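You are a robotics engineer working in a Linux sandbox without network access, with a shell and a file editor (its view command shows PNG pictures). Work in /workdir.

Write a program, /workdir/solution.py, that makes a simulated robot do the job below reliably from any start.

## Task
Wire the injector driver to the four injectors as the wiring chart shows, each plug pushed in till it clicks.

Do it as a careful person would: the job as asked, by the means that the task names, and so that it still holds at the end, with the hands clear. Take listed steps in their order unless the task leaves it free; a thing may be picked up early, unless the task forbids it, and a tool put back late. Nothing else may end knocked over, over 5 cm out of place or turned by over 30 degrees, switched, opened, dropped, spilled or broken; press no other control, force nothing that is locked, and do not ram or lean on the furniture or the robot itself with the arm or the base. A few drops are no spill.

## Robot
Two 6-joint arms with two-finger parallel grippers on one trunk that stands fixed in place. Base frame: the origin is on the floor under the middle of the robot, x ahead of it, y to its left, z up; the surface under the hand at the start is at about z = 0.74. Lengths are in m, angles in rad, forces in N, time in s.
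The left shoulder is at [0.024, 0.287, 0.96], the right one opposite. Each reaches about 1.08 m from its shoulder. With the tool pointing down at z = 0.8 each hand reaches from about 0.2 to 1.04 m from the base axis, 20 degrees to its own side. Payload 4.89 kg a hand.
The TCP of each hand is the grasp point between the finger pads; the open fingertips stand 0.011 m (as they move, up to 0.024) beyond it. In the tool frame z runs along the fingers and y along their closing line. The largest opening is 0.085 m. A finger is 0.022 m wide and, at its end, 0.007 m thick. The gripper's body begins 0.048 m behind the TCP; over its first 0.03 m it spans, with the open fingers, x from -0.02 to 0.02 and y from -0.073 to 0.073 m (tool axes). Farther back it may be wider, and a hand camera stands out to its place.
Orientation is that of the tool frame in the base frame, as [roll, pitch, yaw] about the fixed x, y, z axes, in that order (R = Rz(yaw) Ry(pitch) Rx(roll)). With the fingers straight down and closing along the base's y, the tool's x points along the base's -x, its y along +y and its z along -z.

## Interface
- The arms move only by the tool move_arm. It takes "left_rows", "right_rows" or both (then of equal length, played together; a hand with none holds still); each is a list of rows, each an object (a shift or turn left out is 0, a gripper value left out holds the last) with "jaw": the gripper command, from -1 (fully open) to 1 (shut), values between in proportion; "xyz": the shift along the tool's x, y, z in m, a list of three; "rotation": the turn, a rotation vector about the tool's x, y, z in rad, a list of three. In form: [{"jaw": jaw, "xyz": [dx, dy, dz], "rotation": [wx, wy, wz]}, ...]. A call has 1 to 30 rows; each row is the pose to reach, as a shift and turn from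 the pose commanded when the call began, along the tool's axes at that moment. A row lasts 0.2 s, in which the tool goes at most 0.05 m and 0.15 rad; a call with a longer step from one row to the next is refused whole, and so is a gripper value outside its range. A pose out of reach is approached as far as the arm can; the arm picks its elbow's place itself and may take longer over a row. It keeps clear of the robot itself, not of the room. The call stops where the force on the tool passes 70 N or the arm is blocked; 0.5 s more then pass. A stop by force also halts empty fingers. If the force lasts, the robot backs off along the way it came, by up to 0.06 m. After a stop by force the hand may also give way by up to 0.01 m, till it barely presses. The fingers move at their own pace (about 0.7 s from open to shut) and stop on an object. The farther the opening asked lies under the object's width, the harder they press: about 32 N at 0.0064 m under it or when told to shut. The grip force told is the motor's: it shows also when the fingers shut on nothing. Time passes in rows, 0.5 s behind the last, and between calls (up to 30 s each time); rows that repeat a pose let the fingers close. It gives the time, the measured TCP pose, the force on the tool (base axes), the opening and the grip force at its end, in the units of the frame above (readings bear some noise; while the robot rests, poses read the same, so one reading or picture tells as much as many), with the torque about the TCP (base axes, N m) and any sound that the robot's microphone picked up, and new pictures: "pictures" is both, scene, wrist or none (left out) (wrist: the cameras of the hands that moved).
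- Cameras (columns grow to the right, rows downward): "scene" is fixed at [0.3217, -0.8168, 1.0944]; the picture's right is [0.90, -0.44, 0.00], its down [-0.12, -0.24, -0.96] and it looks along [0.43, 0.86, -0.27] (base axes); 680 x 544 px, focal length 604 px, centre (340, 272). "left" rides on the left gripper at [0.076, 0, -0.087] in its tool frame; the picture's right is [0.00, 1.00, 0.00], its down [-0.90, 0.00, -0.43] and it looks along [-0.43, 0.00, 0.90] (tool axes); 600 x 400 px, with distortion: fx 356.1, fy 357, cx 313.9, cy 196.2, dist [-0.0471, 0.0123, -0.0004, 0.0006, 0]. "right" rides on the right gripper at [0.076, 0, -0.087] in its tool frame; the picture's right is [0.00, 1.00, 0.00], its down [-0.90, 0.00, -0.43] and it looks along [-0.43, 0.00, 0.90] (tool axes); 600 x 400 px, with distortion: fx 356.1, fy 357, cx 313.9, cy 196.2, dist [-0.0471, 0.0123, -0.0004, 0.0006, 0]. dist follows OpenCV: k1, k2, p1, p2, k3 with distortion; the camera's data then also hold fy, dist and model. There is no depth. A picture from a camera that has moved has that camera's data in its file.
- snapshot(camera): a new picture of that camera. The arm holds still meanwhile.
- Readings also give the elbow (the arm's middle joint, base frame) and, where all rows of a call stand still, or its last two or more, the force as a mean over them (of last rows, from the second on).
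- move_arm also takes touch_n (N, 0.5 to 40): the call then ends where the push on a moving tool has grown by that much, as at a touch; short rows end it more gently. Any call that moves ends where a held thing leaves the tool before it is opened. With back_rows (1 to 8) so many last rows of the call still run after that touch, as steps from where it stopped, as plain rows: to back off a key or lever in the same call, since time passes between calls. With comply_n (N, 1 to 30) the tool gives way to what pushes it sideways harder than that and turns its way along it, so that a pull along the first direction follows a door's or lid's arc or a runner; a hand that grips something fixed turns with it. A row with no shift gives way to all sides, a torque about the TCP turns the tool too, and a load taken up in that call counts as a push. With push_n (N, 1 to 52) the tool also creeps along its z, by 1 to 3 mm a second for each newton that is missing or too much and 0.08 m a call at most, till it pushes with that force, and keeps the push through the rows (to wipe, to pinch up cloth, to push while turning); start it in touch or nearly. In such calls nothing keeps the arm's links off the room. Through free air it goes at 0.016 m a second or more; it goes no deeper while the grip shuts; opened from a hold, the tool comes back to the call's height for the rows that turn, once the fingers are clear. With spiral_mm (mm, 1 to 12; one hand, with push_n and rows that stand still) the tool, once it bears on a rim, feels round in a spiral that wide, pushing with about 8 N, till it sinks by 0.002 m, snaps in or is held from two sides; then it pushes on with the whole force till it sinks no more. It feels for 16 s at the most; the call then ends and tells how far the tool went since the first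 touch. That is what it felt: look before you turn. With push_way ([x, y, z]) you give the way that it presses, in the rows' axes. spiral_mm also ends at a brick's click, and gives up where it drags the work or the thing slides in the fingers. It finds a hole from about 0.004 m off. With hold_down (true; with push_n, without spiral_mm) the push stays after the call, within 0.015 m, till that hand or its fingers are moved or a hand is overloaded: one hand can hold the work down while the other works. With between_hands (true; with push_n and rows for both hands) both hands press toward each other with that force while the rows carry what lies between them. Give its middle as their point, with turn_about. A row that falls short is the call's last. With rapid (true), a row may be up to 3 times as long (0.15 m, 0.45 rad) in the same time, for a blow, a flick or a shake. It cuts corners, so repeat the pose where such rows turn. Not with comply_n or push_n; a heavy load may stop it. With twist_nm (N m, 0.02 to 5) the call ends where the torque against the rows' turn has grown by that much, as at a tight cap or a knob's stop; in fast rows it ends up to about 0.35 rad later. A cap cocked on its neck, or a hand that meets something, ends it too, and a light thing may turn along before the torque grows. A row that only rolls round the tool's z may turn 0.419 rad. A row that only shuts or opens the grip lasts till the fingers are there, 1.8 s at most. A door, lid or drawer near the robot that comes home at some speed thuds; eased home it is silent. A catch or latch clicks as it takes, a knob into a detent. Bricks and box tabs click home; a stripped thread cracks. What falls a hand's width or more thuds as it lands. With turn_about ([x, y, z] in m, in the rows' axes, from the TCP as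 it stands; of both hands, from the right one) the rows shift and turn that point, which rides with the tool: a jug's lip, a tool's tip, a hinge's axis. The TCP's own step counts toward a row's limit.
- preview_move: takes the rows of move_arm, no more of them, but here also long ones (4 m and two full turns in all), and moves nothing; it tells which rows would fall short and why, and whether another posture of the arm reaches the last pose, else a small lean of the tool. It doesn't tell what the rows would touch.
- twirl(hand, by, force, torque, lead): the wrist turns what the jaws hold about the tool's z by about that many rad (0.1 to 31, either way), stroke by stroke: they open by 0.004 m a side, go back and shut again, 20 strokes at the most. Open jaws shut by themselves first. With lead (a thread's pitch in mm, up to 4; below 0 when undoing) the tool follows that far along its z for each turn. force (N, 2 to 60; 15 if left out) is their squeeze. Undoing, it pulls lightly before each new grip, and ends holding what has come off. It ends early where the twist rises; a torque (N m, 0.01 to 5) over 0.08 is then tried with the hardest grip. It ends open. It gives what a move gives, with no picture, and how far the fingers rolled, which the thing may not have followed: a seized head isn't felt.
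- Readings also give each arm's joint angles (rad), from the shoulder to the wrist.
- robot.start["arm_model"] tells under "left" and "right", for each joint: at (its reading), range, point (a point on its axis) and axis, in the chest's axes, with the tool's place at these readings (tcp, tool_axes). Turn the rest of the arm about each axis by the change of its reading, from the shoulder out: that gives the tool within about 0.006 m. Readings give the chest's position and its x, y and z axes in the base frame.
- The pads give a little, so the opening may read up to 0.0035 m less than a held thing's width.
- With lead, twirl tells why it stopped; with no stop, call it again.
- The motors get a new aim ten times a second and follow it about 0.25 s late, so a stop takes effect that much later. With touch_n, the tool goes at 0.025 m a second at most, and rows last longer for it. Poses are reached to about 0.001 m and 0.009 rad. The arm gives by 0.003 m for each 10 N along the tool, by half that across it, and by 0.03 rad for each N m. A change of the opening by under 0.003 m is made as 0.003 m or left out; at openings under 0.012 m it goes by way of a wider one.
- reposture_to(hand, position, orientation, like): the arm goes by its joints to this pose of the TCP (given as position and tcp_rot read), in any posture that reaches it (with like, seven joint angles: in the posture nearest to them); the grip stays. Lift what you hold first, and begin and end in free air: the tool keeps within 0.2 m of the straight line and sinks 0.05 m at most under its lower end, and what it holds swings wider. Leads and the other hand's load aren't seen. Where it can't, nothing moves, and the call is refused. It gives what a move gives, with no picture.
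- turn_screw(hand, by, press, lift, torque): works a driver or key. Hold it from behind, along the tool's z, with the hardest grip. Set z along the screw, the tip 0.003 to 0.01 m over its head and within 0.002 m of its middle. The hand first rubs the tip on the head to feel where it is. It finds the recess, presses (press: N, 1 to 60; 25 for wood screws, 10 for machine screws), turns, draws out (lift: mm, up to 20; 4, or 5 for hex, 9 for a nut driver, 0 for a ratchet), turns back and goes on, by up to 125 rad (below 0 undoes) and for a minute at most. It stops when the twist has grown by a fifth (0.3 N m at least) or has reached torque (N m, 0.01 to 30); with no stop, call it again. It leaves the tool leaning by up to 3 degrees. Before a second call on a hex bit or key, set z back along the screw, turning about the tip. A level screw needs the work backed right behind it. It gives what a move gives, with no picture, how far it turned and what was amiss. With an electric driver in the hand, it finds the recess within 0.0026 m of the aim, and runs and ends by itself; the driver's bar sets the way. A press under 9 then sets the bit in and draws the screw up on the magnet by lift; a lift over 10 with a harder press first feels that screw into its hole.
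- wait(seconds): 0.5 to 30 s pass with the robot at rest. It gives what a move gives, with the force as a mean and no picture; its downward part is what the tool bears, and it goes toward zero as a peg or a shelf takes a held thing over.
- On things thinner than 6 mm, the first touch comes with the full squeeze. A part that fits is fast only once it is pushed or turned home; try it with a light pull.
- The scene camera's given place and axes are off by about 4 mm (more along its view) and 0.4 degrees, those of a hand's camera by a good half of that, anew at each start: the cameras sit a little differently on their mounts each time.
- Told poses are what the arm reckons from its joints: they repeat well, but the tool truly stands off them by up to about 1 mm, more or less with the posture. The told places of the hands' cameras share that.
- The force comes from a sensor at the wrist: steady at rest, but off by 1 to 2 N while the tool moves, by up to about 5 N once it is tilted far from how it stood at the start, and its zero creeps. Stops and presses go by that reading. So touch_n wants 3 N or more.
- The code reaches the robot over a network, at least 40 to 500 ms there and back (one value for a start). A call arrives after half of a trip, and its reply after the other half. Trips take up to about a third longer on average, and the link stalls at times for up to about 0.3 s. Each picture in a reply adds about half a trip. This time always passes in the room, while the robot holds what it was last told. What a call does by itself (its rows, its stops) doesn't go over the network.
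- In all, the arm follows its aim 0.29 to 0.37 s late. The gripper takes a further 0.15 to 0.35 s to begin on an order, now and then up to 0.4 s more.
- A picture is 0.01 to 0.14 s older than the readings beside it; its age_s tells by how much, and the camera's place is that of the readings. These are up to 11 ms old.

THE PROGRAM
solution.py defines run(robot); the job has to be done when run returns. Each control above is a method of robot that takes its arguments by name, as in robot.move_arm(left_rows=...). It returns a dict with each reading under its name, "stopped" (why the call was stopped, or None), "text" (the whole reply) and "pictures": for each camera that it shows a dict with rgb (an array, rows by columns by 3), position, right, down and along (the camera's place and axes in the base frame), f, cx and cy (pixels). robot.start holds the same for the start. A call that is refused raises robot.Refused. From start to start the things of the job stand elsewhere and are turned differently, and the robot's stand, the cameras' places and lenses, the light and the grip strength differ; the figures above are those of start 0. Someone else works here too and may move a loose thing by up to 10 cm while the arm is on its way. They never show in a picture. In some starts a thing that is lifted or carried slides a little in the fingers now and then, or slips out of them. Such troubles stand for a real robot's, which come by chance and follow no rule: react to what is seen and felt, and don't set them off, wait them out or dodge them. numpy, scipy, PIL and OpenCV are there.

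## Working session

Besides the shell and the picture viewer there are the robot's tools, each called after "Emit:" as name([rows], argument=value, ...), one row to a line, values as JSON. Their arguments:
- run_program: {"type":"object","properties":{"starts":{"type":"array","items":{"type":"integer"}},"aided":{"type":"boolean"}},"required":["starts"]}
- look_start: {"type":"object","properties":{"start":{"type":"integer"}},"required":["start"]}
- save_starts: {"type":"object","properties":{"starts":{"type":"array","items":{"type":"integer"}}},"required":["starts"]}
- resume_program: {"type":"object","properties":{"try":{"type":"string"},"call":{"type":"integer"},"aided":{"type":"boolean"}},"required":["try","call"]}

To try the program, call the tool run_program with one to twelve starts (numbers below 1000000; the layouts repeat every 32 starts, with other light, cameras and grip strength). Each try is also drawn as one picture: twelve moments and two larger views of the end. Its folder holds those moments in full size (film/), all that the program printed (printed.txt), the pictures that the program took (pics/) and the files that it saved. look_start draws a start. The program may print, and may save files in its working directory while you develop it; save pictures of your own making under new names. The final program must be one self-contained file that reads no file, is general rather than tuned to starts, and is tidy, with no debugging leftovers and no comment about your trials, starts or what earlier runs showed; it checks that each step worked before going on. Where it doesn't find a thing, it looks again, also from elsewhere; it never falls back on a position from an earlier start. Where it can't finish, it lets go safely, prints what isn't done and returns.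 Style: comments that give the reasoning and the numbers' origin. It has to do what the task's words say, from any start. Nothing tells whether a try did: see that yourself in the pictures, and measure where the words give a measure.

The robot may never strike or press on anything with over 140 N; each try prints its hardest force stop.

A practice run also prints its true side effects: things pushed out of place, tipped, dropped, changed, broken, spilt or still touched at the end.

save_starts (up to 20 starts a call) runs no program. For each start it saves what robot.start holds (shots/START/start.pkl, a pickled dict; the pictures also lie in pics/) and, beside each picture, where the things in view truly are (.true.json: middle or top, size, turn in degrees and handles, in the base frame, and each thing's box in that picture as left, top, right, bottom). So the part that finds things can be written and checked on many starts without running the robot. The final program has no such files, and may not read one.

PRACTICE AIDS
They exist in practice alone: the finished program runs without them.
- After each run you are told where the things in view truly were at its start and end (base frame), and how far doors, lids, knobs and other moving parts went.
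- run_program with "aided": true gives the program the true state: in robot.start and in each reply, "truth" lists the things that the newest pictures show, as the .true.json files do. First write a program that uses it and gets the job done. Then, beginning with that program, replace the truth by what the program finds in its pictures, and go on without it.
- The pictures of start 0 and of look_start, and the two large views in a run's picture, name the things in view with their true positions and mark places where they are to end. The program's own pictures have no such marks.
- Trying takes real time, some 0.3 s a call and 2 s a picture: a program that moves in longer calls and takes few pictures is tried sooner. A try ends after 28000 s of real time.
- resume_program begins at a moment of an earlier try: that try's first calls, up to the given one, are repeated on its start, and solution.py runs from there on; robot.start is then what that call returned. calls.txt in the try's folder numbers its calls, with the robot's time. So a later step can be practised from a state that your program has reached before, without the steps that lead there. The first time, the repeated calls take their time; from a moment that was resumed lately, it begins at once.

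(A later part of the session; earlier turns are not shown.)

```bash
cd /workdir; cat src/e_site.py src/f_layout.py src/g_grips.py src/h_plan.py
```

```text
# ---------------------------------------------------------------- the work place

LEAD_LENGTH = 0.515         # between the middles of a lead's plugs when it lies straight
TAUT = LEAD_LENGTH - 0.01   # the same with its kinks left in
TETHER = 0.44               # how far a plugged lead reaches after its bend at the socket
FRONT = -0.24               # the bench's edge is 0.29 before the sockets; plugs are put no nearer it
HANDS_APART = 0.3           # two cameras and two wrists have to fit between the hands
PAD_HALF, PAD_THICKNESS = 0.011, 0.008

# Boxes (back, half width, top) behind each row's face: the housing or rail, and its bolted foot.
FIXTURES = {ROUND: [(0.1, 0.104, 0.08), (0.1, 0.125, 0.012)],
            SQUARE: [(0.07, 0.107, 0.049), (0.07, 0.095, 0.142), (0.07, 0.13, 0.012)]}


def tip_reach(opening):
    """How far the fingertips stand beyond the TCP. They swing on links 57.5 mm long, from the
    11 mm told for the open hand to the 24 mm told as the most."""
    return np.sqrt(0.0575 ** 2 - (opening / 2 - 0.0057) ** 2) - 0.0333


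@cache
def gripper_hull(opening):
    """Points all over the outside of the fingers, knuckles, wrist and camera (tool frame)."""
    tip, pad = tip_reach(opening), opening / 2 + PAD_THICKNESS
    edge = np.array([(PAD_HALF, pad, tip), (PAD_HALF, pad, tip - 0.018), (0.014, pad + 0.012, tip - 0.038),
                     (0.02, pad + 0.023, tip - 0.05), (0.02, 0.066, -0.07)])
    edge = np.linspace(edge[:-1], edge[1:], 8).reshape(-1, 3)
    wrist = [ring(z, 0.056)[::2, ::-1] for z in np.linspace(-0.08, -0.16, 7)]
    camera = grid([0.06, 0.08, 0.1], [-0.02, 0.02], [-0.12, -0.1, -0.08])
    return np.vstack([edge * signs for signs in grid([-1, 1], [-1, 1], [1])] + wrist + [camera])


def clearance(points, boxes):
    """The least distance of the points from the boxes, each a frame and two corners."""
    return min((np.linalg.norm(frame.local(points) - frame.local(points).clip(low, high), axis=1).min()
                for frame, low, high in boxes), default=1)


class Site:
    """The fixed things. The frame lies on the bench, midway between the outermost sockets; its x
    points into their faces."""

    def __init__(self, rows):
        self.rows, self.wiring = rows, None
        self.bench = np.mean([row.p[2] - kind.height for kind, row in rows.items()])
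        middle = (socket_poses(ROUND, rows[ROUND])[0].p + socket_poses(SQUARE, rows[SQUARE])[-1].p) / 2
        self.frame = level([*middle[:2], self.bench], np.mean([row.heading for row in rows.values()]))
        self.boxes = [(row, [0, -half, -1], [back, half, top - kind.height])
                      for kind, row in rows.items() for back, half, top in FIXTURES[kind]]
        self.boxes.append((self.frame, [0.1, -1, 0], [1, 1, 1]))       # the chart stands back there

    def viewpoint(self, place, pitch):
        return camera_at(self.frame(place), self.frame.heading, pitch * DEG)

    def socket(self, colour, kind):
        return socket_poses(kind, self.rows[kind])[self.wiring[colour][kind]]

    def seat(self, colour, kind, out=0.0):
        """The pose of a plug that is home, or that far short of it."""
        return self.socket(colour, kind) * Pose(-(BODY + out) * X)

    def is_home(self, plug):
        """Within 2 mm, twice the error of a sighting."""
        return self.seat(*plug.end).local(plug.pose.p)[0] > -0.002

    def plug_boxes(self, ends):
        """The room that plugs take in their sockets, with the stiff first piece of their leads."""
        return [(self.socket(*end), [-0.07, -0.009, -0.009], [0, 0.009, 0.009]) for end in ends]

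    @cached_property
    def bows(self):
        """The ground plan of each lead once it is wired. It is stiff, so it leaves both sockets
        straight and stands out in half an ellipse; its sag takes a twentieth of its length."""
        bows, angles = {}, np.linspace(0, np.pi, 25)[:, None]
        for colour in COLOURS:
            first, last = (self.seat(colour, kind).p[:2] for kind in KINDS)
            across = (first + last) / 2 + np.cos(angles) * (first - last) / 2
            curves = across - np.arange(0, 0.3, 0.002)[:, None, None] * np.sin(angles) * self.frame.R[:2, 0]
            lengths = np.linalg.norm(np.diff(curves, axis=1), axis=2).sum(1)
            bows[colour] = np.float32(curves[abs(lengths - 0.97 * LEAD_LENGTH).argmin()])
        return bows

    def front_of(self, colours):
        """How far the bows of these leads come forward, as the frame's x."""
        return min((((self.bows[colour] - self.frame.p[:2]) @ self.frame.R[:2, 0]).min() for colour in colours),
                   default=0)

    def outside_bows(self, point, colours):
        """How far outside the bows of these leads a point lies; negative inside one."""
        return -max((cv2.pointPolygonTest(self.bows[colour], point[:2], True) for colour in colours), default=-1)


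# ---------------------------------------------------------------- how the leads lie

def lying_over(view, colour):
    """The leads that cut this one's picture in pieces, once for each cut: they lie over it."""
    contours = cv2.findContours(np.uint8(view.mask[colour]), cv2.RETR_EXTERNAL, cv2.CHAIN_APPROX_NONE)[0]
    pieces = sorted((contour[:, 0] for contour in contours if len(contour) > 40), key=len)[-12:]
    widths, cuts = np.zeros((len(pieces) + 1,) * 2), {}
    for i, j in itertools.combinations(range(len(pieces)), 2):
        distance, nearest = cKDTree(pieces[i]).query(pieces[j])
        k = distance.argmin()
        widths[i, j], cuts[i, j] = distance[k], np.linspace(pieces[i][nearest[k]], pieces[j][k], 30)
    for pair in np.argwhere(minimum_spanning_tree(widths * (widths < 130)).toarray()):
        shares = {other: sample(view.mask[other], cuts[min(pair), max(pair)]).mean() for other in others(colour)}
        if sum(shares.values()) > 0.3:
            yield from (other for other, share in shares.items() if share > 0.12)


class Layout:
    """What views of the bench show of the loose ends, each a colour and a kind."""

    def __init__(self, site, ends):
        self.site, self.ends = site, ends
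        self.colours = [colour for colour in COLOURS if any((colour, kind) in ends for kind in KINDS)]
        self.views = []
        self.spots = {colour: [] for colour in self.colours}    # each spot: the sightings of one plug
        self.plugs = {}                                         # by colour and kind
        self.over = Counter()                                   # sightings of an upper lead over a lower

    def add(self, view):
        self.views.append(view)
        self.over.update((upper, lower) for lower in COLOURS for upper in lying_over(view, lower))
        for colour, spots in self.spots.items():
            seats = [self.site.seat(colour, kind).p for kind in KINDS if (colour, kind) not in self.ends]
            for fits in find_plugs(view, colour, self.site.bench):
                place = fits[ROUND].pose.p
                x, y, _ = self.site.frame.local(place)
                if not (-0.32 < x < 0 and abs(y) < 0.56) or any(
                        np.linalg.norm(view.on_plane(view.project(place), seat) - seat) < 0.015 for seat in seats):
                    continue        # not on the open bench, or only seen against it from a socket
                same = [spot for spot in spots if np.linalg.norm(spot[0][ROUND].pose.p - place) < 0.015]
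                if same:
                    same[0].append(fits)
                else:
                    spots.append([fits])
            self.plugs[colour] = self.tell_apart(spots, [kind for kind in KINDS if (colour, kind) in self.ends])

    def tell_apart(self, spots, kinds):
        """Which spot is which end: by the fit of its outline, and by whether it shows a latch. On
        its side a square plug looks much like a round one; then the side of the bench decides."""
        def best(spot, kind):
            return min((fits[kind] for fits in spot), key=lambda plug: (not plug.upright, plug.misfit))

        def merit(spot, kind):
            if spot is None:
                return 0
            latch = np.mean([fits[SQUARE].shows_latch for fits in spot])
            plug = best(spot, kind)
            return (2 - plug.misfit + 0.1 * len(spot) + 0.3 * (latch if kind is SQUARE else 1 - latch)
                    + SIDE[kind] * self.site.frame.local(plug.pose.p)[1].clip(-0.15, 0.15))

        choice = max(itertools.permutations(spots + [None] * len(kinds), len(kinds)),
                     key=lambda choice: sum(map(merit, choice, kinds)))
        return {kind: best(spot, kind) for spot, kind in zip(choice, kinds) if spot}

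    def lacks(self, colour):
        return any((colour, kind) in self.ends and kind not in self.plugs[colour] for kind in KINDS)

    def boxes(self, colours):
        return [plug.box for colour in colours for plug in self.plugs[colour].values()]

    @cached_property
    def traces(self):
        traces = {}
        for colour in self.colours:
            points = [np.zeros((0, 3))]
            for view in self.views:
                pixels = np.argwhere(cv2.erode(view.mask[colour], np.ones((3, 3))))[:, ::-1]
                if len(pixels):
                    points.append(view.on_plane(pixels, (self.site.bench + LEAD_RADIUS) * Z))
            traces[colour] = cKDTree(np.unique(np.round(np.vstack(points)[:, :2] / 0.002), axis=0) * 0.002)
        return traces

    def gap(self, points, colours):
        """How far each point is from the nearest lead of these colours, seen from above."""
        return np.min([self.traces[colour].query(points[..., :2], distance_upper_bound=0.06)[0] for colour in colours]
                      + [np.full(points.shape[:-1], 0.06)], 0)


def leads_at(view, points, colours):
    pixels = view.project(points)
    return sum((sample(view.mask[colour], pixels) for colour in colours), np.zeros(len(points))) > 0.5


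# ---------------------------------------------------------------- grips

HOVER = 0.06        # from this far short of a plug, the hand's camera has it in mid-picture


@dataclass(frozen=True)
class Grip:
    """A way to take a plug from above."""
    width: float        # of the plug between the pads
    depth: float        # how far the fingertips reach past its axis
    pitch: float
    yaw: float = 0.0    # of the tool against the plug; at 0 the camera is over the lead
    back: float = 0.0   # from the middle of the body to the middle of the pads

    @property
    def opening(self):
        return self.width + 0.008       # 4 mm a side is twice the error of a close sighting

    def tool(self, plug):
        heading = plug.heading + self.yaw
        axes = tool_axes(heading, self.pitch)
        return Pose(level(plug.p, heading)(-self.back * X), axes) * Pose((self.depth - tip_reach(self.width)) * Z)

    def room(self, plug, boxes):
        """The gripper's least distance from the boxes on its way in."""
        hull = np.vstack([gripper_hull(self.opening) - short * Z for short in (0, HOVER / 2, HOVER)])
        return clearance(self.tool(plug)(hull), boxes)


def side_grip(kind, pitch, tips=0.001):
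    """The firm grip, with the lowest corner of the fingertips this high over the bench. The pads
    sit a little back, so that the hand stays off the socket's face when the plug is home."""
    depth = (PLUG_RADIUS - tips - PAD_HALF * np.sin(pitch)) / np.cos(pitch)
    return Grip(kind.width, depth, pitch, back=0.003)


def end_grip(pitch, yaw, back=0.0):
    """A pinch on the two ends of the body, just above the nose and the boot (4.75 mm in radius).
    It is good enough to shift a plug, and needs no room beside it."""
    return Grip(2 * BODY, -0.0048, pitch, yaw, back)


def boot_grip(pitch):
    """For shifting a plug whose body lies too close to something."""
    return replace(side_grip(ROUND, pitch), width=0.009, back=BODY + PAD_HALF + 0.002)


def rolling_grips(heading):
    """Two pinches on the ends of a square plug, 80 degrees apart about its axis: from one to the
    other it tips onto its next face. They keep off the corners of its nose, 7.8 mm out."""
    yaw = -np.copysign(np.pi / 2, heading)
    return [replace(end_grip(pitch * DEG, yaw), depth=-0.008) for pitch in (40, -40)]


# Best first. Leaning by more than 25 degrees, the pinch would squeeze a round plug out sideways.
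EASY_GRIPS = [end_grip(pitch * DEG, yaw * DEG) for pitch in (10, 18, 0) for yaw in (-90, 90)]
SHIFTING_GRIPS = (EASY_GRIPS + [boot_grip(pitch * DEG) for pitch in (0, 15, 30)]
                  + [end_grip(pitch * DEG, yaw * DEG, back) for yaw in (-90, 90)
                     for pitch, back in ((10, 0.007), (18, 0.007), (25, 0), (25, 0.007), (-15, 0))])


def beside(plug):
    """Points beside a plug where a lead would come under the fingers of the side grip."""
    aside = np.linspace(0.01, 0.019, 5)
    points = grid(np.linspace(-0.014, 0.008, 7), np.r_[aside, -aside], [LEAD_RADIUS - PLUG_RADIUS])
    return level(plug.p, plug.heading)(points)


# ---------------------------------------------------------------- planning

@dataclass
class Progress:
    """What is known of the job so far, mostly by end."""
    lean: dict = field(default_factory=dict)            # the tool's pitch that reaches the socket
    plugged: set = field(default_factory=set)
    balked: set = field(default_factory=set)            # couldn't be taken where it lies
    shifted: Counter = field(default_factory=Counter)
    missed: set = field(default_factory=set)            # ends with a grip that didn't hold them
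    over: Counter = field(default_factory=Counter)      # as in Layout, with older sightings fading
    rolls: Counter = field(default_factory=Counter)     # by colour, since the lead was last laid out
    setbacks: Counter = field(default_factory=Counter)  # by colour

    @property
    def wired(self):
        return [colour for colour in COLOURS if all((colour, kind) in self.plugged for kind in KINDS)]

    def firm_grip(self, plug):
        grip = side_grip(plug.kind, self.lean[plug.end])
        return grip if plug.upright else replace(grip, width=0.017)     # 16 or 18 mm, as it comes


def sweeps(mate, start, places, point):
    """For each new place of a plug, whether its lead would be drawn over this point, or onto it."""
    def left_of(a, b):
        return np.cross(unit(b - a), point - a)[..., 2]

    sides = np.array(np.broadcast_arrays(left_of(mate, start), left_of(start, places), left_of(places, mate)))
    beyond = np.linalg.norm(places - mate, axis=1) > np.linalg.norm(point - mate)
    return (abs(np.sign(sides).sum(0)) == 3) | beyond & (abs(sides[2]) < 0.02)


class Planner:
    """Decides, from one overview, in which order to work and where to put plugs. Wherever it
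    appears, wired holds the leads that will be wired by the time a plug is wanted."""

    def __init__(self, site, layout, progress):
        self.site, self.layout, self.progress = site, layout, progress

    def fixed_boxes(self, wired):
        return self.site.boxes + self.site.plug_boxes(self.progress.plugged | set(itertools.product(wired, KINDS)))

    def has_room(self, plug, pose, wired=()):
        """Whether the hand could take the plug in this pose, and roll it over if need be. Beyond
        these headings the wrist would run out of turn, or the camera would face the fixtures."""
        heading = wrap(pose.heading - self.site.frame.heading)
        grips = [self.progress.firm_grip(plug)] + ([] if plug.upright else rolling_grips(heading))
        return (-60 * DEG < SIDE[plug.kind] * heading < 140 * DEG
                and all(grip.room(pose, self.fixed_boxes(wired)) > 0.004 for grip in grips))

    def awkward(self, plug, wired):
        """Whether the plug has to be shifted before it can be taken. The less harm a hindrance
        does, the fewer shifts are spent on it."""
        layout, pose = self.layout, plug.pose
        if plug.end in self.progress.balked or not self.has_room(plug, pose, wired):
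            return True
        mate = layout.plugs[plug.colour].get(MATE[plug.kind])
        if mate:
            own, other = (SIDE[plug.kind] * self.site.frame.local(p)[1] for p in (pose.p, mate.pose.p))
            if own - other < HANDS_APART and own < -other:
                return True
        if self.site.outside_bows(pose.p, wired) < 0.025:
            return self.progress.shifted[plug.end] < 4
        later = set(layout.colours) - {plug.colour, *wired}
        boxes, axis = layout.boxes(later), pose(grid([-BODY, 0, BODY], [0], [0]))
        if min(self.progress.firm_grip(plug).room(pose, boxes), clearance(axis, boxes)) < 0.001:
            return self.progress.shifted[plug.end] < 3
        crowded = plug.kind is ROUND and layout.gap(beside(pose), later).min() < 0.002
        return crowded and not self.progress.shifted[plug.end]

    def shifting_grips(self, plug, wired=()):
        """The grips to shift the plug by that have room, best first."""
        loose = self.layout.boxes(set(self.layout.colours) - {plug.colour, *wired})
        grips = [grip for grip in SHIFTING_GRIPS
                 if abs(wrap(plug.pose.heading + grip.yaw - self.site.frame.heading)) < 120 * DEG
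                 and grip.room(plug.pose, self.fixed_boxes(wired)) > 0.003 and grip.room(plug.pose, loose) > 0.001]
        return sorted(grips, key=lambda grip: (plug.end, grip) in self.progress.missed)

    def free_place(self, plug, wired, around):
        """Where to shift a plug, and at what cost (as a length): not far, clear of the leads
        around it, and so that neither end of its lead will lie under a wired one."""
        site, layout, side, start = self.site, self.layout, SIDE[plug.kind], plug.pose.p
        places = site.frame(grid(np.arange(FRONT, -0.035, 0.01), side * np.arange(0.08, 0.4, 0.015), [PLUG_RADIUS]))
        mate = layout.plugs[plug.colour].get(MATE[plug.kind])
        paths = np.linspace(start, places, 40)
        way = np.linalg.norm(places - start, axis=1)
        cost = way + (way < 0.015) + 20 * (0.03 - layout.gap(places, around)).clip(0)
        cost += 20 * (0.02 - layout.gap(places - 0.03 * side * site.frame.R[:, 1], around)).clip(0)
        for colour in around:
            # Lifted over a lead that is wired earlier, it would be carried off on that one.
            harmful = colour in wired or self.progress.over[colour, plug.colour] > 1
            crossed = layout.gap(paths, [colour]).min(0) < 0.004
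            if mate and plug.kind in layout.plugs[colour]:
                crossed |= sweeps(mate.pose.p, start, places, layout.plugs[colour][plug.kind].pose.p)
            cost += crossed * (1 if harmful else 0.06)
            for other in layout.plugs[colour].values():
                cost += 10 * (0.04 - np.linalg.norm(places - other.pose.p, axis=1)).clip(0)
        ends = [places]
        if mate:        # best of all the lead stays straight and its other end where it is
            span = np.linalg.norm(mate.pose.p - places, axis=1)
            ends.append(places + (mate.pose.p - places) * (LEAD_LENGTH / span).clip(0, 1)[:, None])
            cost += abs(span - span.clip(TAUT, LEAD_LENGTH)) + 10 * (HANDS_APART + 0.05 - span).clip(0)
        elif (plug.colour, MATE[plug.kind]) in self.progress.plugged:
            span = np.linalg.norm(site.seat(plug.colour, MATE[plug.kind]).p - places, axis=1)
            cost += 50 * (span - TETHER).clip(0)
        for end in ends:
            cost += 10 * (0.04 - np.array([site.outside_bows(place, wired) for place in end])).clip(0)
        for i in cost.argsort():
            pose = level(places[i], site.frame.heading + side * np.pi / 2)
            if self.has_room(plug, pose.moved(0.012 * site.frame.R[:, 0]), wired):
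                break
        return cost[i], pose

    def plan(self):
        """The lead to wire next, and the plugs to shift before that, with their new places. Upper
        leads go before those under them; among such orders the one with the least shifting wins."""
        layout, progress = self.layout, self.progress
        awkward, free_place, grips = cache(self.awkward), cache(self.free_place), cache(self.shifting_grips)

        def shut_in(plug, wired):
            return (set(EASY_GRIPS).isdisjoint(grips(plug, frozenset(wired)))
                    or self.site.outside_bows(plug.pose.p, wired) < 0.02 + plug.kind.height / 2)

        def weigh(order):
            cost, shifts = 0, []
            for i, colour in enumerate(order):
                wired, later = frozenset([*progress.wired, *order[:i]]), order[i + 1:]
                for lower in wired:
                    # Where one lead can't help riding on another, least harm is done if that one
                    # is the very first, which has the shortest way, and the rider follows at once.
                    delay = i - (order.index(lower) if lower in order else -1) + (lower != [*progress.wired, *order][0])
                    cost += 0.25 * delay * min(progress.over[colour, lower], 6)
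                if any((colour, kind) in progress.plugged for kind in KINDS):
                    cost += 3 * i
                elif not layout.plugs[colour]:
                    cost += 10 * len(later)
                cost += 2 * max(progress.setbacks[colour] - 3, 0) * len(later)
                for plug in layout.plugs[colour].values():
                    if awkward(plug, wired):
                        # It can wait for its own turn, unless a wired lead would shut it in.
                        due = next(k for k in range(i + 1) if k == i or shut_in(plug, order[:k + 1]))
                        length, place = free_place(plug, wired, frozenset(order[due:]) - {colour})
                        cost += 0.05 + length
                        shifts += [(plug, place)] * (due == 0)
            return cost, order, shifts

        cost, order, shifts = min(map(weigh, itertools.permutations(layout.colours)), key=lambda plan: plan[0])
        print("  order", order, round(cost, 2), len(shifts))  #DEV
        return order[0], shifts

    def resting_places(self, colour):
        """Where to put down the ends of a lead that aren't plugged: clear of the other leads, and
        with little slack, or the lead would bulge over the bench's edge."""
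        site, loose = self.site, set(self.layout.colours) - {colour, *self.progress.wired}
        kinds = [kind for kind in KINDS if (colour, kind) not in self.progress.plugged]

        def poses(middle):
            return {kind: site.frame * level(middle + SIDE[kind] * TAUT / 2 * Y, SIDE[kind] * np.pi / 2)
                    for kind in kinds}

        def merit(middle):
            total = -0.01 * np.linalg.norm(middle[:2] - [FRONT + 0.02, 0])
            for kind, pose in poses(middle).items():
                total += min(0.02, self.layout.gap(beside(pose), loose).min(),
                             site.outside_bows(pose.p, self.progress.wired) - 0.025)
                if len(kinds) == 1:
                    span = np.linalg.norm(site.seat(colour, MATE[kind]).p - pose.p)
                    total -= 5 * abs(span - np.clip(span, TETHER - 0.06, TETHER))
            return total

        lanes = np.arange(FRONT, -0.195 if len(kinds) == 2 else -0.11, 0.01)
        aside = np.linspace(-1, 1, 21) * (0.05 if len(kinds) == 2 else 0.2)
        return poses(max(grid(lanes, aside, [PLUG_RADIUS]), key=merit))
```

```bash
cd /workdir; cat src/m_motion.py src/n_look.py; cat dev/lg.sh dev/s2.sh dev/top.py dev/show.py
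```

```text
# ---------------------------------------------------------------- the arms

FULL_OPEN = 0.085


class Arms:
    """Moves the hands to poses in the base frame and keeps their latest readings and pictures."""

    def __init__(self, robot):
        self.robot, self.reply = robot, robot.start
        self.aim = {hand: self.pose(hand) for hand in HANDS}    # rows count from the commanded pose
        self.mount = {hand: NOMINAL_MOUNT for hand in HANDS}
        self.white = {hand: (1, 1, 1) for hand in HANDS}
        self.adrift = set()
        self.heard = ""

    def pose(self, hand):
        axes = Rotation.from_euler("xyz", self.reply[hand + "_tcp_rot"]).as_matrix()
        return Pose(self.reply[hand + "_position"], axes)

    def force(self, hand):
        return np.array(self.reply.get(hand + "_mean force", self.reply[hand + "_contact_force"]))

    def opening(self, hand):
        return self.reply[hand + "_gripper_width"]

    def look(self, hand):
        picture = self.robot.snapshot(camera=hand)["pictures"][hand]
        return View(picture, self.pose(hand) * self.mount[hand], self.white[hand])

    def move(self, goals, step=0.04, opening=None, rest=0, **options):
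        """Take each hand of goals through its pose or its list of poses, in step with the other.
        step is the longest shift in a row, opening (by hand) sets the fingers, and rest is a
        number of still rows at the end. Tells whether the move ran to its end."""
        paths = {hand: [self.aim[hand]] + (goal if isinstance(goal, list) else [goal])
                 for hand, goal in goals.items()}
        poses = {hand: [] for hand in goals}
        for leg in range(1, max(map(len, paths.values()))):
            starts = {hand: path[min(leg, len(path)) - 1] for hand, path in paths.items()}
            steps = {hand: starts[hand].step_to(path[min(leg, len(path) - 1)]) for hand, path in paths.items()}
            count = 1 + int(max(max(np.linalg.norm(s[:3]) / step, np.linalg.norm(s[3:]) / 0.14)
                                for s in steps.values()))
            for hand in goals:
                poses[hand] += [starts[hand].nudged(steps[hand] * k / count) for k in range(1, count + 1)]
        for hand in goals:
            poses[hand] += poses[hand][-1:] * rest
        while any(poses.values()):
            if not self.play({hand: some[:30] for hand, some in poses.items()}, opening or {}, options):
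                return False
            poses = {hand: some[30:] for hand, some in poses.items()}
        return True

    def rows(self, hand, poses):
        steps = [self.aim[hand].step_to(pose) for pose in poses]
        return [{"xyz": step[:3].tolist(), "rotation": step[3:].tolist()} for step in steps]

    def play(self, poses, opening, options):
        rows = {hand + "_rows": self.rows(hand, some) for hand, some in poses.items()}
        for hand, width in opening.items():
            rows[hand + "_rows"][0]["jaw"] = float(np.clip(1 - 2 * width / FULL_OPEN, -1, 1))
        self.reply = self.robot.move_arm(**rows, **options)
        self.heard += "".join(line for line in self.reply["text"].splitlines() if line.startswith("heard"))
        done = not self.reply["stopped"] and "out of reach" not in self.reply["text"]
        for hand, some in poses.items():
            # After a stop the robot counts its rows from near where it stood. Just where shows
            # at the end of the next move through free air.
            self.aim[hand] = some[-1] if done and hand not in self.adrift else self.pose(hand)
        self.adrift = self.adrift - set(poses) if done else self.adrift | set(poses)
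        return done

    def settle(self, goals, within):
        """Go to these poses in free air, and work off what the readings show to be left."""
        for _ in range(4):
            self.move(goals, 0.015, rest=2)
            goals = {hand: goal for hand, goal in goals.items() if abs(self.pose(hand).p - goal.p).max() > within}
            if not goals:
                break
            for hand in goals:      # not all of it, since part of the error is play in the joints
                self.aim[hand] = self.aim[hand].nudged(0.7 * self.aim[hand].step_to(self.pose(hand)))

    def hold(self, opening):
        """Stand still while the fingers go to these openings."""
        return self.move({hand: self.aim[hand] for hand in opening}, opening=opening, rest=2)

    def reaches(self, hand, poses):
        return "fall short" not in self.robot.preview_move(**{hand + "_rows": self.rows(hand, poses)})["text"]

    def within_reach(self, hand, pose):
        """The pose, or one that looks at the same spot more aslant, which spares the arm's reach."""
        spot = Pose((pose * NOMINAL_MOUNT)(0.25 * Z), pose.R)
        for lean in np.arange(0, 25, 6) * DEG:
            leaning = spot * Pose(R=turn(-lean * Y)) * spot.inverse() * pose
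            if self.reaches(hand, [leaning]):
                break
        return leaning

    def look_from(self, goals):
        self.move({hand: self.within_reach(hand, pose) for hand, pose in goals.items()},
                  rest=1, opening=dict.fromkeys(goals, FULL_OPEN))
        return {hand: self.look(hand) for hand in goals}


# ---------------------------------------------------------------- looking

class Setback(Exception):
    """A step didn't work."""


def find_rows(arms):
    """First poses of both rows of sockets, from a sweep of the bench before the robot."""
    rows = {}
    for ahead, aside in itertools.product((0.5, 0.6, 0.4), (0, -0.15, 0.15)):
        views = arms.look_from({"left": camera_at([ahead, 0.1 + aside, BENCH_GUESS + 0.31], 0, 32 * DEG),
                                "right": camera_at([ahead, -0.22 + aside, BENCH_GUESS + 0.34], 0, 35 * DEG)})
        for kind in KINDS:
            rows[kind] = rows.get(kind) or find_row(views[kind.hand], kind) or find_row(views[MATE[kind].hand], kind)
        if all(rows.values()):
            return rows
    raise Setback("the sockets weren't found")


def calibrate(arms, site):
    """Find each camera's mount and colour cast, with the bare bench behind the fingers."""
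    best = dict.fromkeys(HANDS, 0)
    for ahead, aside in ((-0.26, 0.2), (-0.24, 0.33), (-0.3, 0.26)):
        views = arms.look_from({kind.hand: site.viewpoint([ahead, aside * SIDE[kind], 0.3], -10) for kind in KINDS})
        for hand, view in views.items():
            mount, quality = calibrate_mount(view.picture, arms.opening(hand))
            print("  mount", hand, quality)  #DEV
            if not best[hand]:
                bench = np.median(np.asarray(view.picture["rgb"])[100:300, 200:420].reshape(-1, 3), 0)
                arms.white[hand] = bench / bench[1] / BENCH_COLOUR
            if quality > best[hand]:
                arms.mount[hand], best[hand] = mount, quality
        if min(best.values()) > 0.7:
            break


def measure_rows(arms, rough):
    """Exact poses of the rows, each by the hand that will plug it, so that the errors of that
    arm cancel. Steep and flat views together fix how far off the face is."""
    views, rows = [], {}
    for back, up, pitch in ((0.13, 0.17, 15), (0.17, 0.08, 42), (0.15, 0.13, 28), (0.2, 0.07, 48)):
        views.append(arms.look_from({kind.hand: camera_at(row([-back, 0, up]), row.heading, pitch * DEG)
                                     for kind, row in rough.items()}))
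        if len(views) > 1:
            for kind in KINDS:
                rows[kind] = rows.get(kind) or refine_row([pair[kind.hand] for pair in views], kind, rough[kind])
            if all(rows.values()):
                return rows
    raise Setback("the sockets couldn't be measured")


def find_wiring(arms, site):
    """Read the chart, which stands behind the sockets."""
    for ahead, aside in itertools.product((-0.08, -0.16, -0.02), (-0.05, -0.2, 0.08)):
        arms.move({"left": site.viewpoint([-0.2, max(0.3, aside + 0.35), 0.36], -10)})
        wiring = read_chart(arms.look_from({"right": site.viewpoint([ahead, aside, 0.3], 45)})["right"])
        if wiring:
            return wiring
    raise Setback("the chart couldn't be read")


def survey(arms):
    calibrate(arms, Site(find_rows(arms)))
    site = Site(measure_rows(arms, find_rows(arms)))
    for k in KINDS: print('  ROW', k.name, site.rows[k].p.round(4).tolist(), round(site.rows[k].heading, 4))  #DEV
    site.wiring = find_wiring(arms, site)
    return site


def overview(arms, site, ends):
    """See how these loose ends lie: from two places, and from more as long as one is missing."""
    layout = Layout(site, ends)
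    for ahead, aside, pitch in ((-0.12, 0.18, -8), (-0.24, 0.18, -8), (-0.1, 0.36, 5), (-0.24, 0.42, -8),
                                (-0.36, 0.15, 15)):
        if len(layout.views) < 4 or any(map(layout.lacks, layout.colours)):
            goals = {kind.hand: site.viewpoint([ahead, aside * SIDE[kind], 0.36], pitch) for kind in KINDS}
            for view in arms.look_from(goals).values():
                layout.add(view)
    print("  over", {a[0] + b[0]: v for (a, b), v in layout.over.items() if a in layout.colours})  #DEV
    for c in layout.colours: print("  lies", c, *["%s %s %d q%.2f %s" % (k.name, (site.frame.local(p.pose.p)[:2] * 1e3).round(), p.pose.heading / DEG, p.quality, p.upright) for k, p in layout.plugs[c].items()])  #DEV
    return layout


def inspect(arms, site, ends):
    """The plugs among these ends that are seen in their sockets, home or not. As long as one
    isn't plainly home it is looked at from elsewhere, since a lead may hang in front of it."""
    spread = np.array([0.005, 0.001, 0.0005, 0.01, 0.02, 0.02])
    found = {end: [] for end in ends}
    for back, aside, pitch in ((0.1, 0, 5), (0.07, 0.05, 0), (0.15, 0.02, 15)):
        views = arms.look_from({kind.hand: camera_at(row([-back, aside * SIDE[kind], 0.2]), row.heading, pitch * DEG)
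                                for kind, row in site.rows.items()})
        for (colour, kind), fits in found.items():
            fits += [fit_plug(views[kind.hand], colour, kind, site.seat(colour, kind, out), spread, (8, 5, 3, 2))
                     for out in (0, 0.006)]
        best = [min(fits, key=lambda plug: plug.misfit) for fits in found.values()]
        for p in best: print("  seated", p.colour, p.kind.name, round(p.quality, 2), (site.seat(*p.end).step_to(p.pose)[:3] * 1e3).round(1))  #DEV
        if all(plug.quality > 0.5 and site.is_home(plug) for plug in best):
            break
    return {plug.end: plug for plug in best if plug.quality > 0.4}


#!/bin/bash
grep -v '^  #\|seated\|socket\|mount\|ROW\|  tug\|  over\|  lies' /workdir/runs/$1/log.txt | tr -s ' ' | cut -c1-${2:-150}
#!/bin/bash
/workdir/dev/sm.sh $1 ${2:-22} | awk 'function out(){if(n>5||f)printf "%s",b; else if(h)print h, n} /^==/{out(); h=$0;b=$0"\n";n=0;f=0;next}{b=b $0"\n";n++; if($1!="drag")f=1}END{out()}'
from lib import *
# top-down mosaics of the overviews of a run: python top.py RUN [indices of overviews]
r=sys.argv[1]; V=views(r); site=site_of(r)
log=open(f'/workdir/runs/{r}/log.txt').read().split('\n')
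groups=[];cur=[]
for l in log:
    m=re.search(r'\[view (\d+)',l)
    if m and 'overview' in V[int(m[1])].tag: cur.append(int(m[1]))
    if l.startswith('  over'): groups.append(cur); cur=[]
idx=[int(a) for a in sys.argv[2].split(',')] if len(sys.argv)>2 else range(len(groups))
s=0.0015
xs=np.arange(0.02,-0.32,-s); ys=np.arange(0.45,-0.45,-s)
G=site.frame(xs[:,None,None]*X+ys[None,:,None]*Y+0.004*Z)
ims=[]
for k in idx:
    out=np.zeros(G.shape,np.float32)
    for i in groups[k][:4][::-1]:
        v=V[i]; im=v.resample(v.rgb,G); px=v.project(G)
        fingers=(px[...,1]>240)&((px[...,0]<200)|(px[...,0]>430))
        m=v.shows(G)&~fingers&((ys>0) if v.hand=='left' else (ys<=0))[None]
        if i not in groups[k][2:4]: m&=(out.sum(2)==0)|(xs>-0.0)[:,None]
        out[m]=im[m]
    ims.append(lab(np.uint8(out.clip(0,255)),f'{k} v{groups[k][0]}'))
print(len(groups)); save('a',mont(ims,2))
from lib import *
V=views(sys.argv[1]); idx=[int(a) for a in sys.argv[2].split(',')]; sc=float(sys.argv[3]) if len(sys.argv)>3 else 1
n=int(sys.argv[4]) if len(sys.argv)>4 else (2 if sc>=.9 else 3)
save('a',mont([lab(cv2.resize(V[i].raw,None,fx=sc,fy=sc,interpolation=cv2.INTER_AREA),f'{V[i].n} {V[i].hand[0]}') for i in idx],min(n,len(idx))))
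```

```bash
cd /workdir; grep -n '#19[5-9] \|#2[0-2][0-9] \|Once more\|payout\|FETCH' runs/022_start123/log.txt | cut -c1-260 | head -70; sed -n 195,220p runs/022_start123/calls.txt | cut -c1-150
```

```text
224:  #195 [view 40 right reach]
227:  #196 [view 41 left reach]
230:  #197 t272 settle | r [663.8 -198.7 791.6] e[0.3 0.4 0.4] a4 F[-0.0 0.1 0.2] w25.7 | l [603.2 298.4 791.7] e[0.3 -0.1 0.2] a4 F[0.7 0.2 -0.3] w24.1
231:  #198 t274 reach | r [664.4 -201.5 766.2] e[0.5 0.6 -0.1] a4 F[-0.5 0.1 0.8] w25.7
232:  #199 t276 reach | l [602.6 301.5 766.9] e[-0.1 -0.0 0.2] a5 F[1.3 0.2 -0.3] w24.1
233:  #200 t278 grasp | r [664.4 -201.5 766.5] e[0.5 0.6 0.2] a4 F[-0.4 -0.2 0.7] w18.2 | l [602.6 301.4 767.1] e[-0.1 -0.1 0.4] a4 F[1.2 0.4 -0.0] w15.5
234:  #201 t280 bring | r [664.1 -198.6 796.3] e[0.1 -0.1 -0.2] a0 F[-0.3 -0.3 0.0] w18.2 | l [603.0 298.3 797.8] e[0.0 -0.1 0.7] a0 F[0.6 0.4 -1.0] w15.5
235:  #202 t282 bring | r [663.5 -194.9 828.3] e[-0.1 0.2 0.1] a3 F[-1.1 -0.4 -0.3] w18.2 | l [604.4 295.2 829.2] e[0.8 0.1 0.7] a2 F[0.2 -0.2 -0.5] w15.5
236:  #203 t286 bring | r [604.4 -248.7 828.0] e[19.1 17.9 -0.2] a34 F[0.3 -0.1 0.6] w0.0 | l [590.4 243.8 828.7] e[4.8 16.6 0.2] a36 F[0.8 0.7 -0.5] w15.8 !! stopped in row 4 (right hand): the held thing left the tool; the commanded pose is now the measured o
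237:Once more with the green lead: a plug slipped out of the fingers.
238:  #204 t288 let_go | r [604.5 -248.9 828.1] e[0.1 -0.2 0.1] a3 F[0.2 0.3 1.0] w28.1
239:  #205 t292 withdraw | r [689.6 -360.1 1013.1] e[-0.4 -0.1 0.3] a2 F[-0.9 0.5 0.4] w28.1
240:payout tilt 0.3
241:  #208 t294 make_way | r [669.2 -474.9 1012.6] e[-0.7 -0.4 -0.2] a4 F[-0.7 0.1 0.3] w28.1
242:  #209 t320 pay_out | l [614.2 -114.0 1218.1] e[-0.1 0.5 -0.5] a5 F[-0.1 -0.2 -0.6] w15.8
243:  #210 t327 pay_out | l [615.4 216.0 865.2] e[0.9 -1.3 -0.3] a7 F[0.1 0.1 -0.4] w15.8
244:  #211 t329 let_go | l [616.4 225.9 793.1] e[1.9 -1.3 -0.4] a7 F[0.4 0.2 -0.2] w15.8
245:  #212 t331 let_go | l [616.0 226.1 768.6] e[1.5 -1.1 0.1] a8 F[0.6 0.1 -0.2] w15.8
246:  #213 t333 let_go | l [616.0 226.0 768.7] e[1.5 -1.2 0.2] a7 F[0.7 0.2 -0.2] w27.7
247:  #214 t338 withdraw | l [692.5 318.8 1012.4] e[2.2 -1.2 -0.4] a5 F[0.0 -0.4 -0.3] w27.7
248:  #217 t341 look_from | r [796.8 -160.7 987.7] e[-0.3 0.4 0.3] a5 F[-0.1 0.4 0.7] w85.1 | l [799.1 128.1 905.1] e[1.1 -1.9 0.0] a2 F[0.4 0.4 -0.5] w85.1
249:  #218 [view 42 right look_from]
250:  #219 [view 43 left look_from]
255:  #222 t345 look_from | r [757.2 -200.4 1003.5] e[-0.0 -0.4 0.4] a3 F[-0.2 0.6 0.3] w85.1 | l [757.9 157.9 1003.3] e[0.5 -2.1 0.2] a7 F[0.3 0.3 -0.5] w85.1
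256:  #223 [view 44 right look_from]
257:  #224 [view 45 left look_from]
258:  #227 t348 look_from | r [637.1 -200.2 1002.8] e[-0.1 -0.2 -0.3] a4 F[-0.3 0.5 0.3] w85.1 | l [638.8 159.1 1002.9] e[1.4 -0.9 -0.2] a7 F[0.4 0.4 -0.2] w85.1
259:  #228 [view 46 right look_from]
260:  #229 [view 47 left look_from]
274:Once more with the green lead: the fingers didn't close on the plug alone.
334:Once more with the green lead: the plug isn't where it was.
364:Once more with the green lead: the plug isn't where it was.
463:FETCH green ['square', 'round']
467:Once more with the green lead: the plug isn't where it was.
488:FETCH green ['square', 'round']
492:Once more with the green lead: the plug isn't where it was.
513:FETCH green ['square', 'round']
517:Once more with the green lead: the plug isn't where it was.
538:FETCH green ['square', 'round']
542:Once more with the green lead: the plug isn't where it was.
563:FETCH green ['square', 'round']
567:Once more with the green lead: the plug isn't where it was.
588:FETCH green ['square', 'round']
592:Once more with the green lead: the plug isn't where it was.
613:FETCH green ['square', 'round']
617:Once more with the green lead: the plug isn't where it was.
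638:FETCH green ['square', 'round']
642:Once more with the green lead: the plug isn't where it was.
663:FETCH green ['square', 'round']
667:Once more with the green lead: the plug isn't where it was.
688:FETCH green ['square', 'round']
692:Once more with the green lead: the plug isn't where it was.
713:FETCH green ['square', 'round']
717:Once more with the green lead: the plug isn't where it was.
738:FETCH green ['square', 'round']
742:Once more with the green lead: the plug isn't where it was.
763:FETCH green ['square', 'round']
767:Once more with the green lead: the plug isn't where it was.
788:FETCH green ['square', 'round']
792:Once more with the green lead: the plug isn't where it was.
195 269.8 s snapshot
196 270.3 s snapshot
197 272.4 s move_arm
198 274.4 s move_arm
199 276.3 s move_arm
200 278.2 s move_arm
201 279.8 s move_arm
202 281.9 s move_arm
203 285.9 s move_arm
204 287.9 s move_arm
205 292.0 s move_arm
206 292.3 s preview_move
207 292.6 s preview_move
208 294.1 s move_arm
209 320.4 s move_arm
210 327.3 s move_arm
211 329.2 s move_arm
212 331.1 s move_arm
213 333.3 s move_arm
214 337.6 s move_arm
215 337.9 s preview_move
216 338.1 s preview_move
217 341.0 s move_arm
218 341.3 s snapshot
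219 341.8 s snapshot
220 342.6 s preview_move
```

```bash
cd /workdir; for r in 020_start72 022_start107; do echo == $r; grep -n -B6 -A16 'payout' runs/$r/log.txt | cut -c1-220; done; grep -l payout runs/*/log.txt
```

```text
== 020_start72
336-  #294 t362 bring | r [743.0 -297.4 800.1] e[0.3 0.1 -0.1] a0 F[0.0 0.0 -0.4] w18.0 | l [782.1 199.4 797.1] e[-0.8 -0.2 0.3] a1 F[0.0 -0.8 -0.5] w16.1
337-  #295 t364 bring | r [742.0 -296.9 831.7] e[0.2 0.8 -0.4] a6 F[0.2 -0.2 -0.6] w18.0 | l [773.0 199.7 828.2] e[-0.7 -0.2 -0.4] a6 F[-0.2 -0.6 -0.3] w16.1
338-  #296 t369 bring | r [676.6 -310.6 831.4] e[41.1 8.8 -0.7] a30 F[1.2 0.5 0.1] w18.0 | l [687.0 186.4 828.8] e[51.8 7.2 0.2] a26 F[-0.1 -0.8 -0.1] w0.0 !! stopped in row 4 (left hand): the held thing left the tool; t
339-Once more with the green lead: a plug slipped out of the fingers.
340-  #297 t370 let_go | l [687.1 186.4 828.8] e[0.1 0.0 0.0] a0 F[0.0 -0.7 -0.2] w28.1
341-  #298 t374 withdraw | l [740.1 270.2 1014.4] e[0.2 0.3 0.3] a4 F[-0.8 -1.1 -0.1] w28.1
342:payout tilt 0
343-  #300 t376 make_way | l [719.8 389.8 1014.1] e[-0.0 0.2 -0.0] a3 F[0.0 -0.8 -0.6] w28.1
344-  #301 t402 pay_out | r [643.5 29.1 1220.8] e[-0.7 -0.4 -0.8] a2 F[0.5 0.1 -0.3] w18.0
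345-  #302 t409 pay_out | r [645.4 -307.9 869.4] e[1.0 0.5 0.6] a7 F[0.5 0.3 0.1] w18.0
346-  #303 t410 let_go | r [645.7 -318.6 798.0] e[1.3 0.8 0.9] a7 F[0.1 -0.5 0.3] w18.0
347-  #304 t412 let_go | r [645.7 -319.1 772.6] e[1.3 0.3 0.5] a7 F[0.5 -0.3 0.5] w18.0
348-  #305 t414 let_go | r [645.7 -319.0 772.5] e[1.3 0.4 0.4] a7 F[0.6 -0.1 0.4] w28.1
349-  #306 t418 withdraw | r [741.9 -409.7 1014.3] e[1.7 0.4 0.2] a6 F[0.4 0.1 0.0] w28.1
350-  #309 t421 look_from | r [848.2 -210.1 988.6] e[1.0 0.6 0.3] a5 F[0.5 -0.3 -0.3] w84.8 | l [847.4 79.6 906.0] e[-0.3 -0.0 -0.8] a4 F[-0.3 -0.6 -1.0] w85.2
351-  #310 [view 66 right look_from]
352-  #311 [view 67 left look_from]
353-  seated red square 0.88 [ 0.6  0.  -0.1]
354-  seated yellow round 0.94 [ 0.2 -0.3 -0.3]
355-  seated red round 0.95 [-0.4 -0.2 -0.4]
356-  seated yellow square 0.85 [ 0.8  0.3 -0.3]
357-  #314 t424 look_from | r [808.4 -249.2 1005.3] e[1.1 0.9 0.9] a4 F[0.5 0.6 0.9] w84.8 | l [806.9 109.9 1004.0] e[-0.2 -0.0 -0.4] a4 F[-0.1 -0.8 -0.2] w85.2
358-  #315 [view 68 right look_from]
== 022_start107
122-  #120 t135 grasp | r [705.4 -278.4 766.6] e[0.2 0.5 -0.1] a5 F[-0.8 0.2 1.2] w18.1 | l [728.9 220.5 767.4] e[0.7 0.2 0.4] a2 F[-0.3 0.1 0.2] w15.9
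123-  #121 t136 bring | r [705.5 -275.1 796.6] e[-0.0 0.3 -0.0] a0 F[0.1 0.1 0.4] w18.1 | l [728.8 217.3 797.2] e[0.0 -0.2 -0.2] a0 F[0.2 -0.1 -1.0] w15.9
124-  #122 t137 bring | r [706.5 -275.6 828.1] e[0.6 0.4 -0.2] a4 F[0.3 0.1 0.9] w18.1 | l [723.5 218.0 829.1] e[0.3 -0.0 0.2] a2 F[0.6 -0.8 0.0] w0.0 !! stopped in row 2 (left hand): the held thing left the tool; the co
125-Once more with the green lead: a plug slipped out of the fingers.
126-  #123 t140 let_go | l [723.4 218.0 829.1] e[-0.1 0.0 0.0] a0 F[0.6 -0.6 0.2] w28.1
127-  #124 t143 withdraw | l [689.0 319.9 1013.5] e[-0.1 -0.4 0.3] a1 F[-0.3 0.3 0.1] w28.1
128:payout tilt 0
129-  #126 t145 make_way | l [668.7 442.5 1013.4] e[-0.1 0.0 0.2] a3 F[0.3 -1.0 -0.8] w28.1
130-  #127 t172 pay_out | r [573.2 82.2 1218.4] e[-0.6 -0.1 0.6] a7 F[-0.2 0.4 1.1] w18.1
131-  #128 t179 pay_out | r [574.7 -258.3 867.4] e[0.3 -2.7 2.4] a5 F[-0.3 0.4 0.7] w18.1
132-  #129 t181 let_go | r [575.2 -269.4 795.8] e[0.7 -2.7 2.5] a5 F[0.0 0.5 1.1] w18.1
133-  #130 t183 let_go | r [575.1 -269.7 770.2] e[0.6 -3.0 1.9] a5 F[0.6 0.3 1.5] w18.1
134-  #131 t185 let_go | r [574.9 -269.8 770.3] e[0.4 -3.1 2.0] a5 F[0.3 0.5 0.9] w27.8
135-  #132 t189 withdraw | r [690.3 -361.7 1015.3] e[-0.1 -2.0 2.1] a7 F[0.0 0.5 0.8] w27.8
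136-  #135 t192 look_from | r [757.1 -201.3 1005.5] e[-0.2 -1.7 2.0] a6 F[0.3 -0.3 1.3] w85.1 | l [756.7 159.9 1003.4] e[0.2 -0.5 -0.1] a5 F[0.0 0.5 0.2] w85.1
137-  #136 [view 32 right look_from]
138-  #137 [view 33 left look_from]
139-  #140 t195 look_from | r [637.8 -202.0 1005.0] e[0.5 -2.2 1.5] a6 F[0.5 -0.1 1.1] w85.1 | l [637.0 160.0 1003.4] e[0.5 -0.2 -0.1] a5 F[0.8 0.4 -0.5] w85.1
140-  #141 [view 34 right look_from]
141-  #142 [view 35 left look_from]
142-  over {'rb': 2, 'ry': 1, 'rg': 2, 'yr': 1, 'gr': 1, 'gy': 1}
143-  lies red square [-204. -188.] -62 q0.99 True round [-63. 237.] 50 q0.97 True
144-  lies yellow square [-242. -186.] -92 q1.00 True round [-186.  328.] 86 q0.92 True
runs/018_start20/log.txt
runs/020_start72/log.txt
runs/022_start107/log.txt
runs/022_start123/log.txt
```

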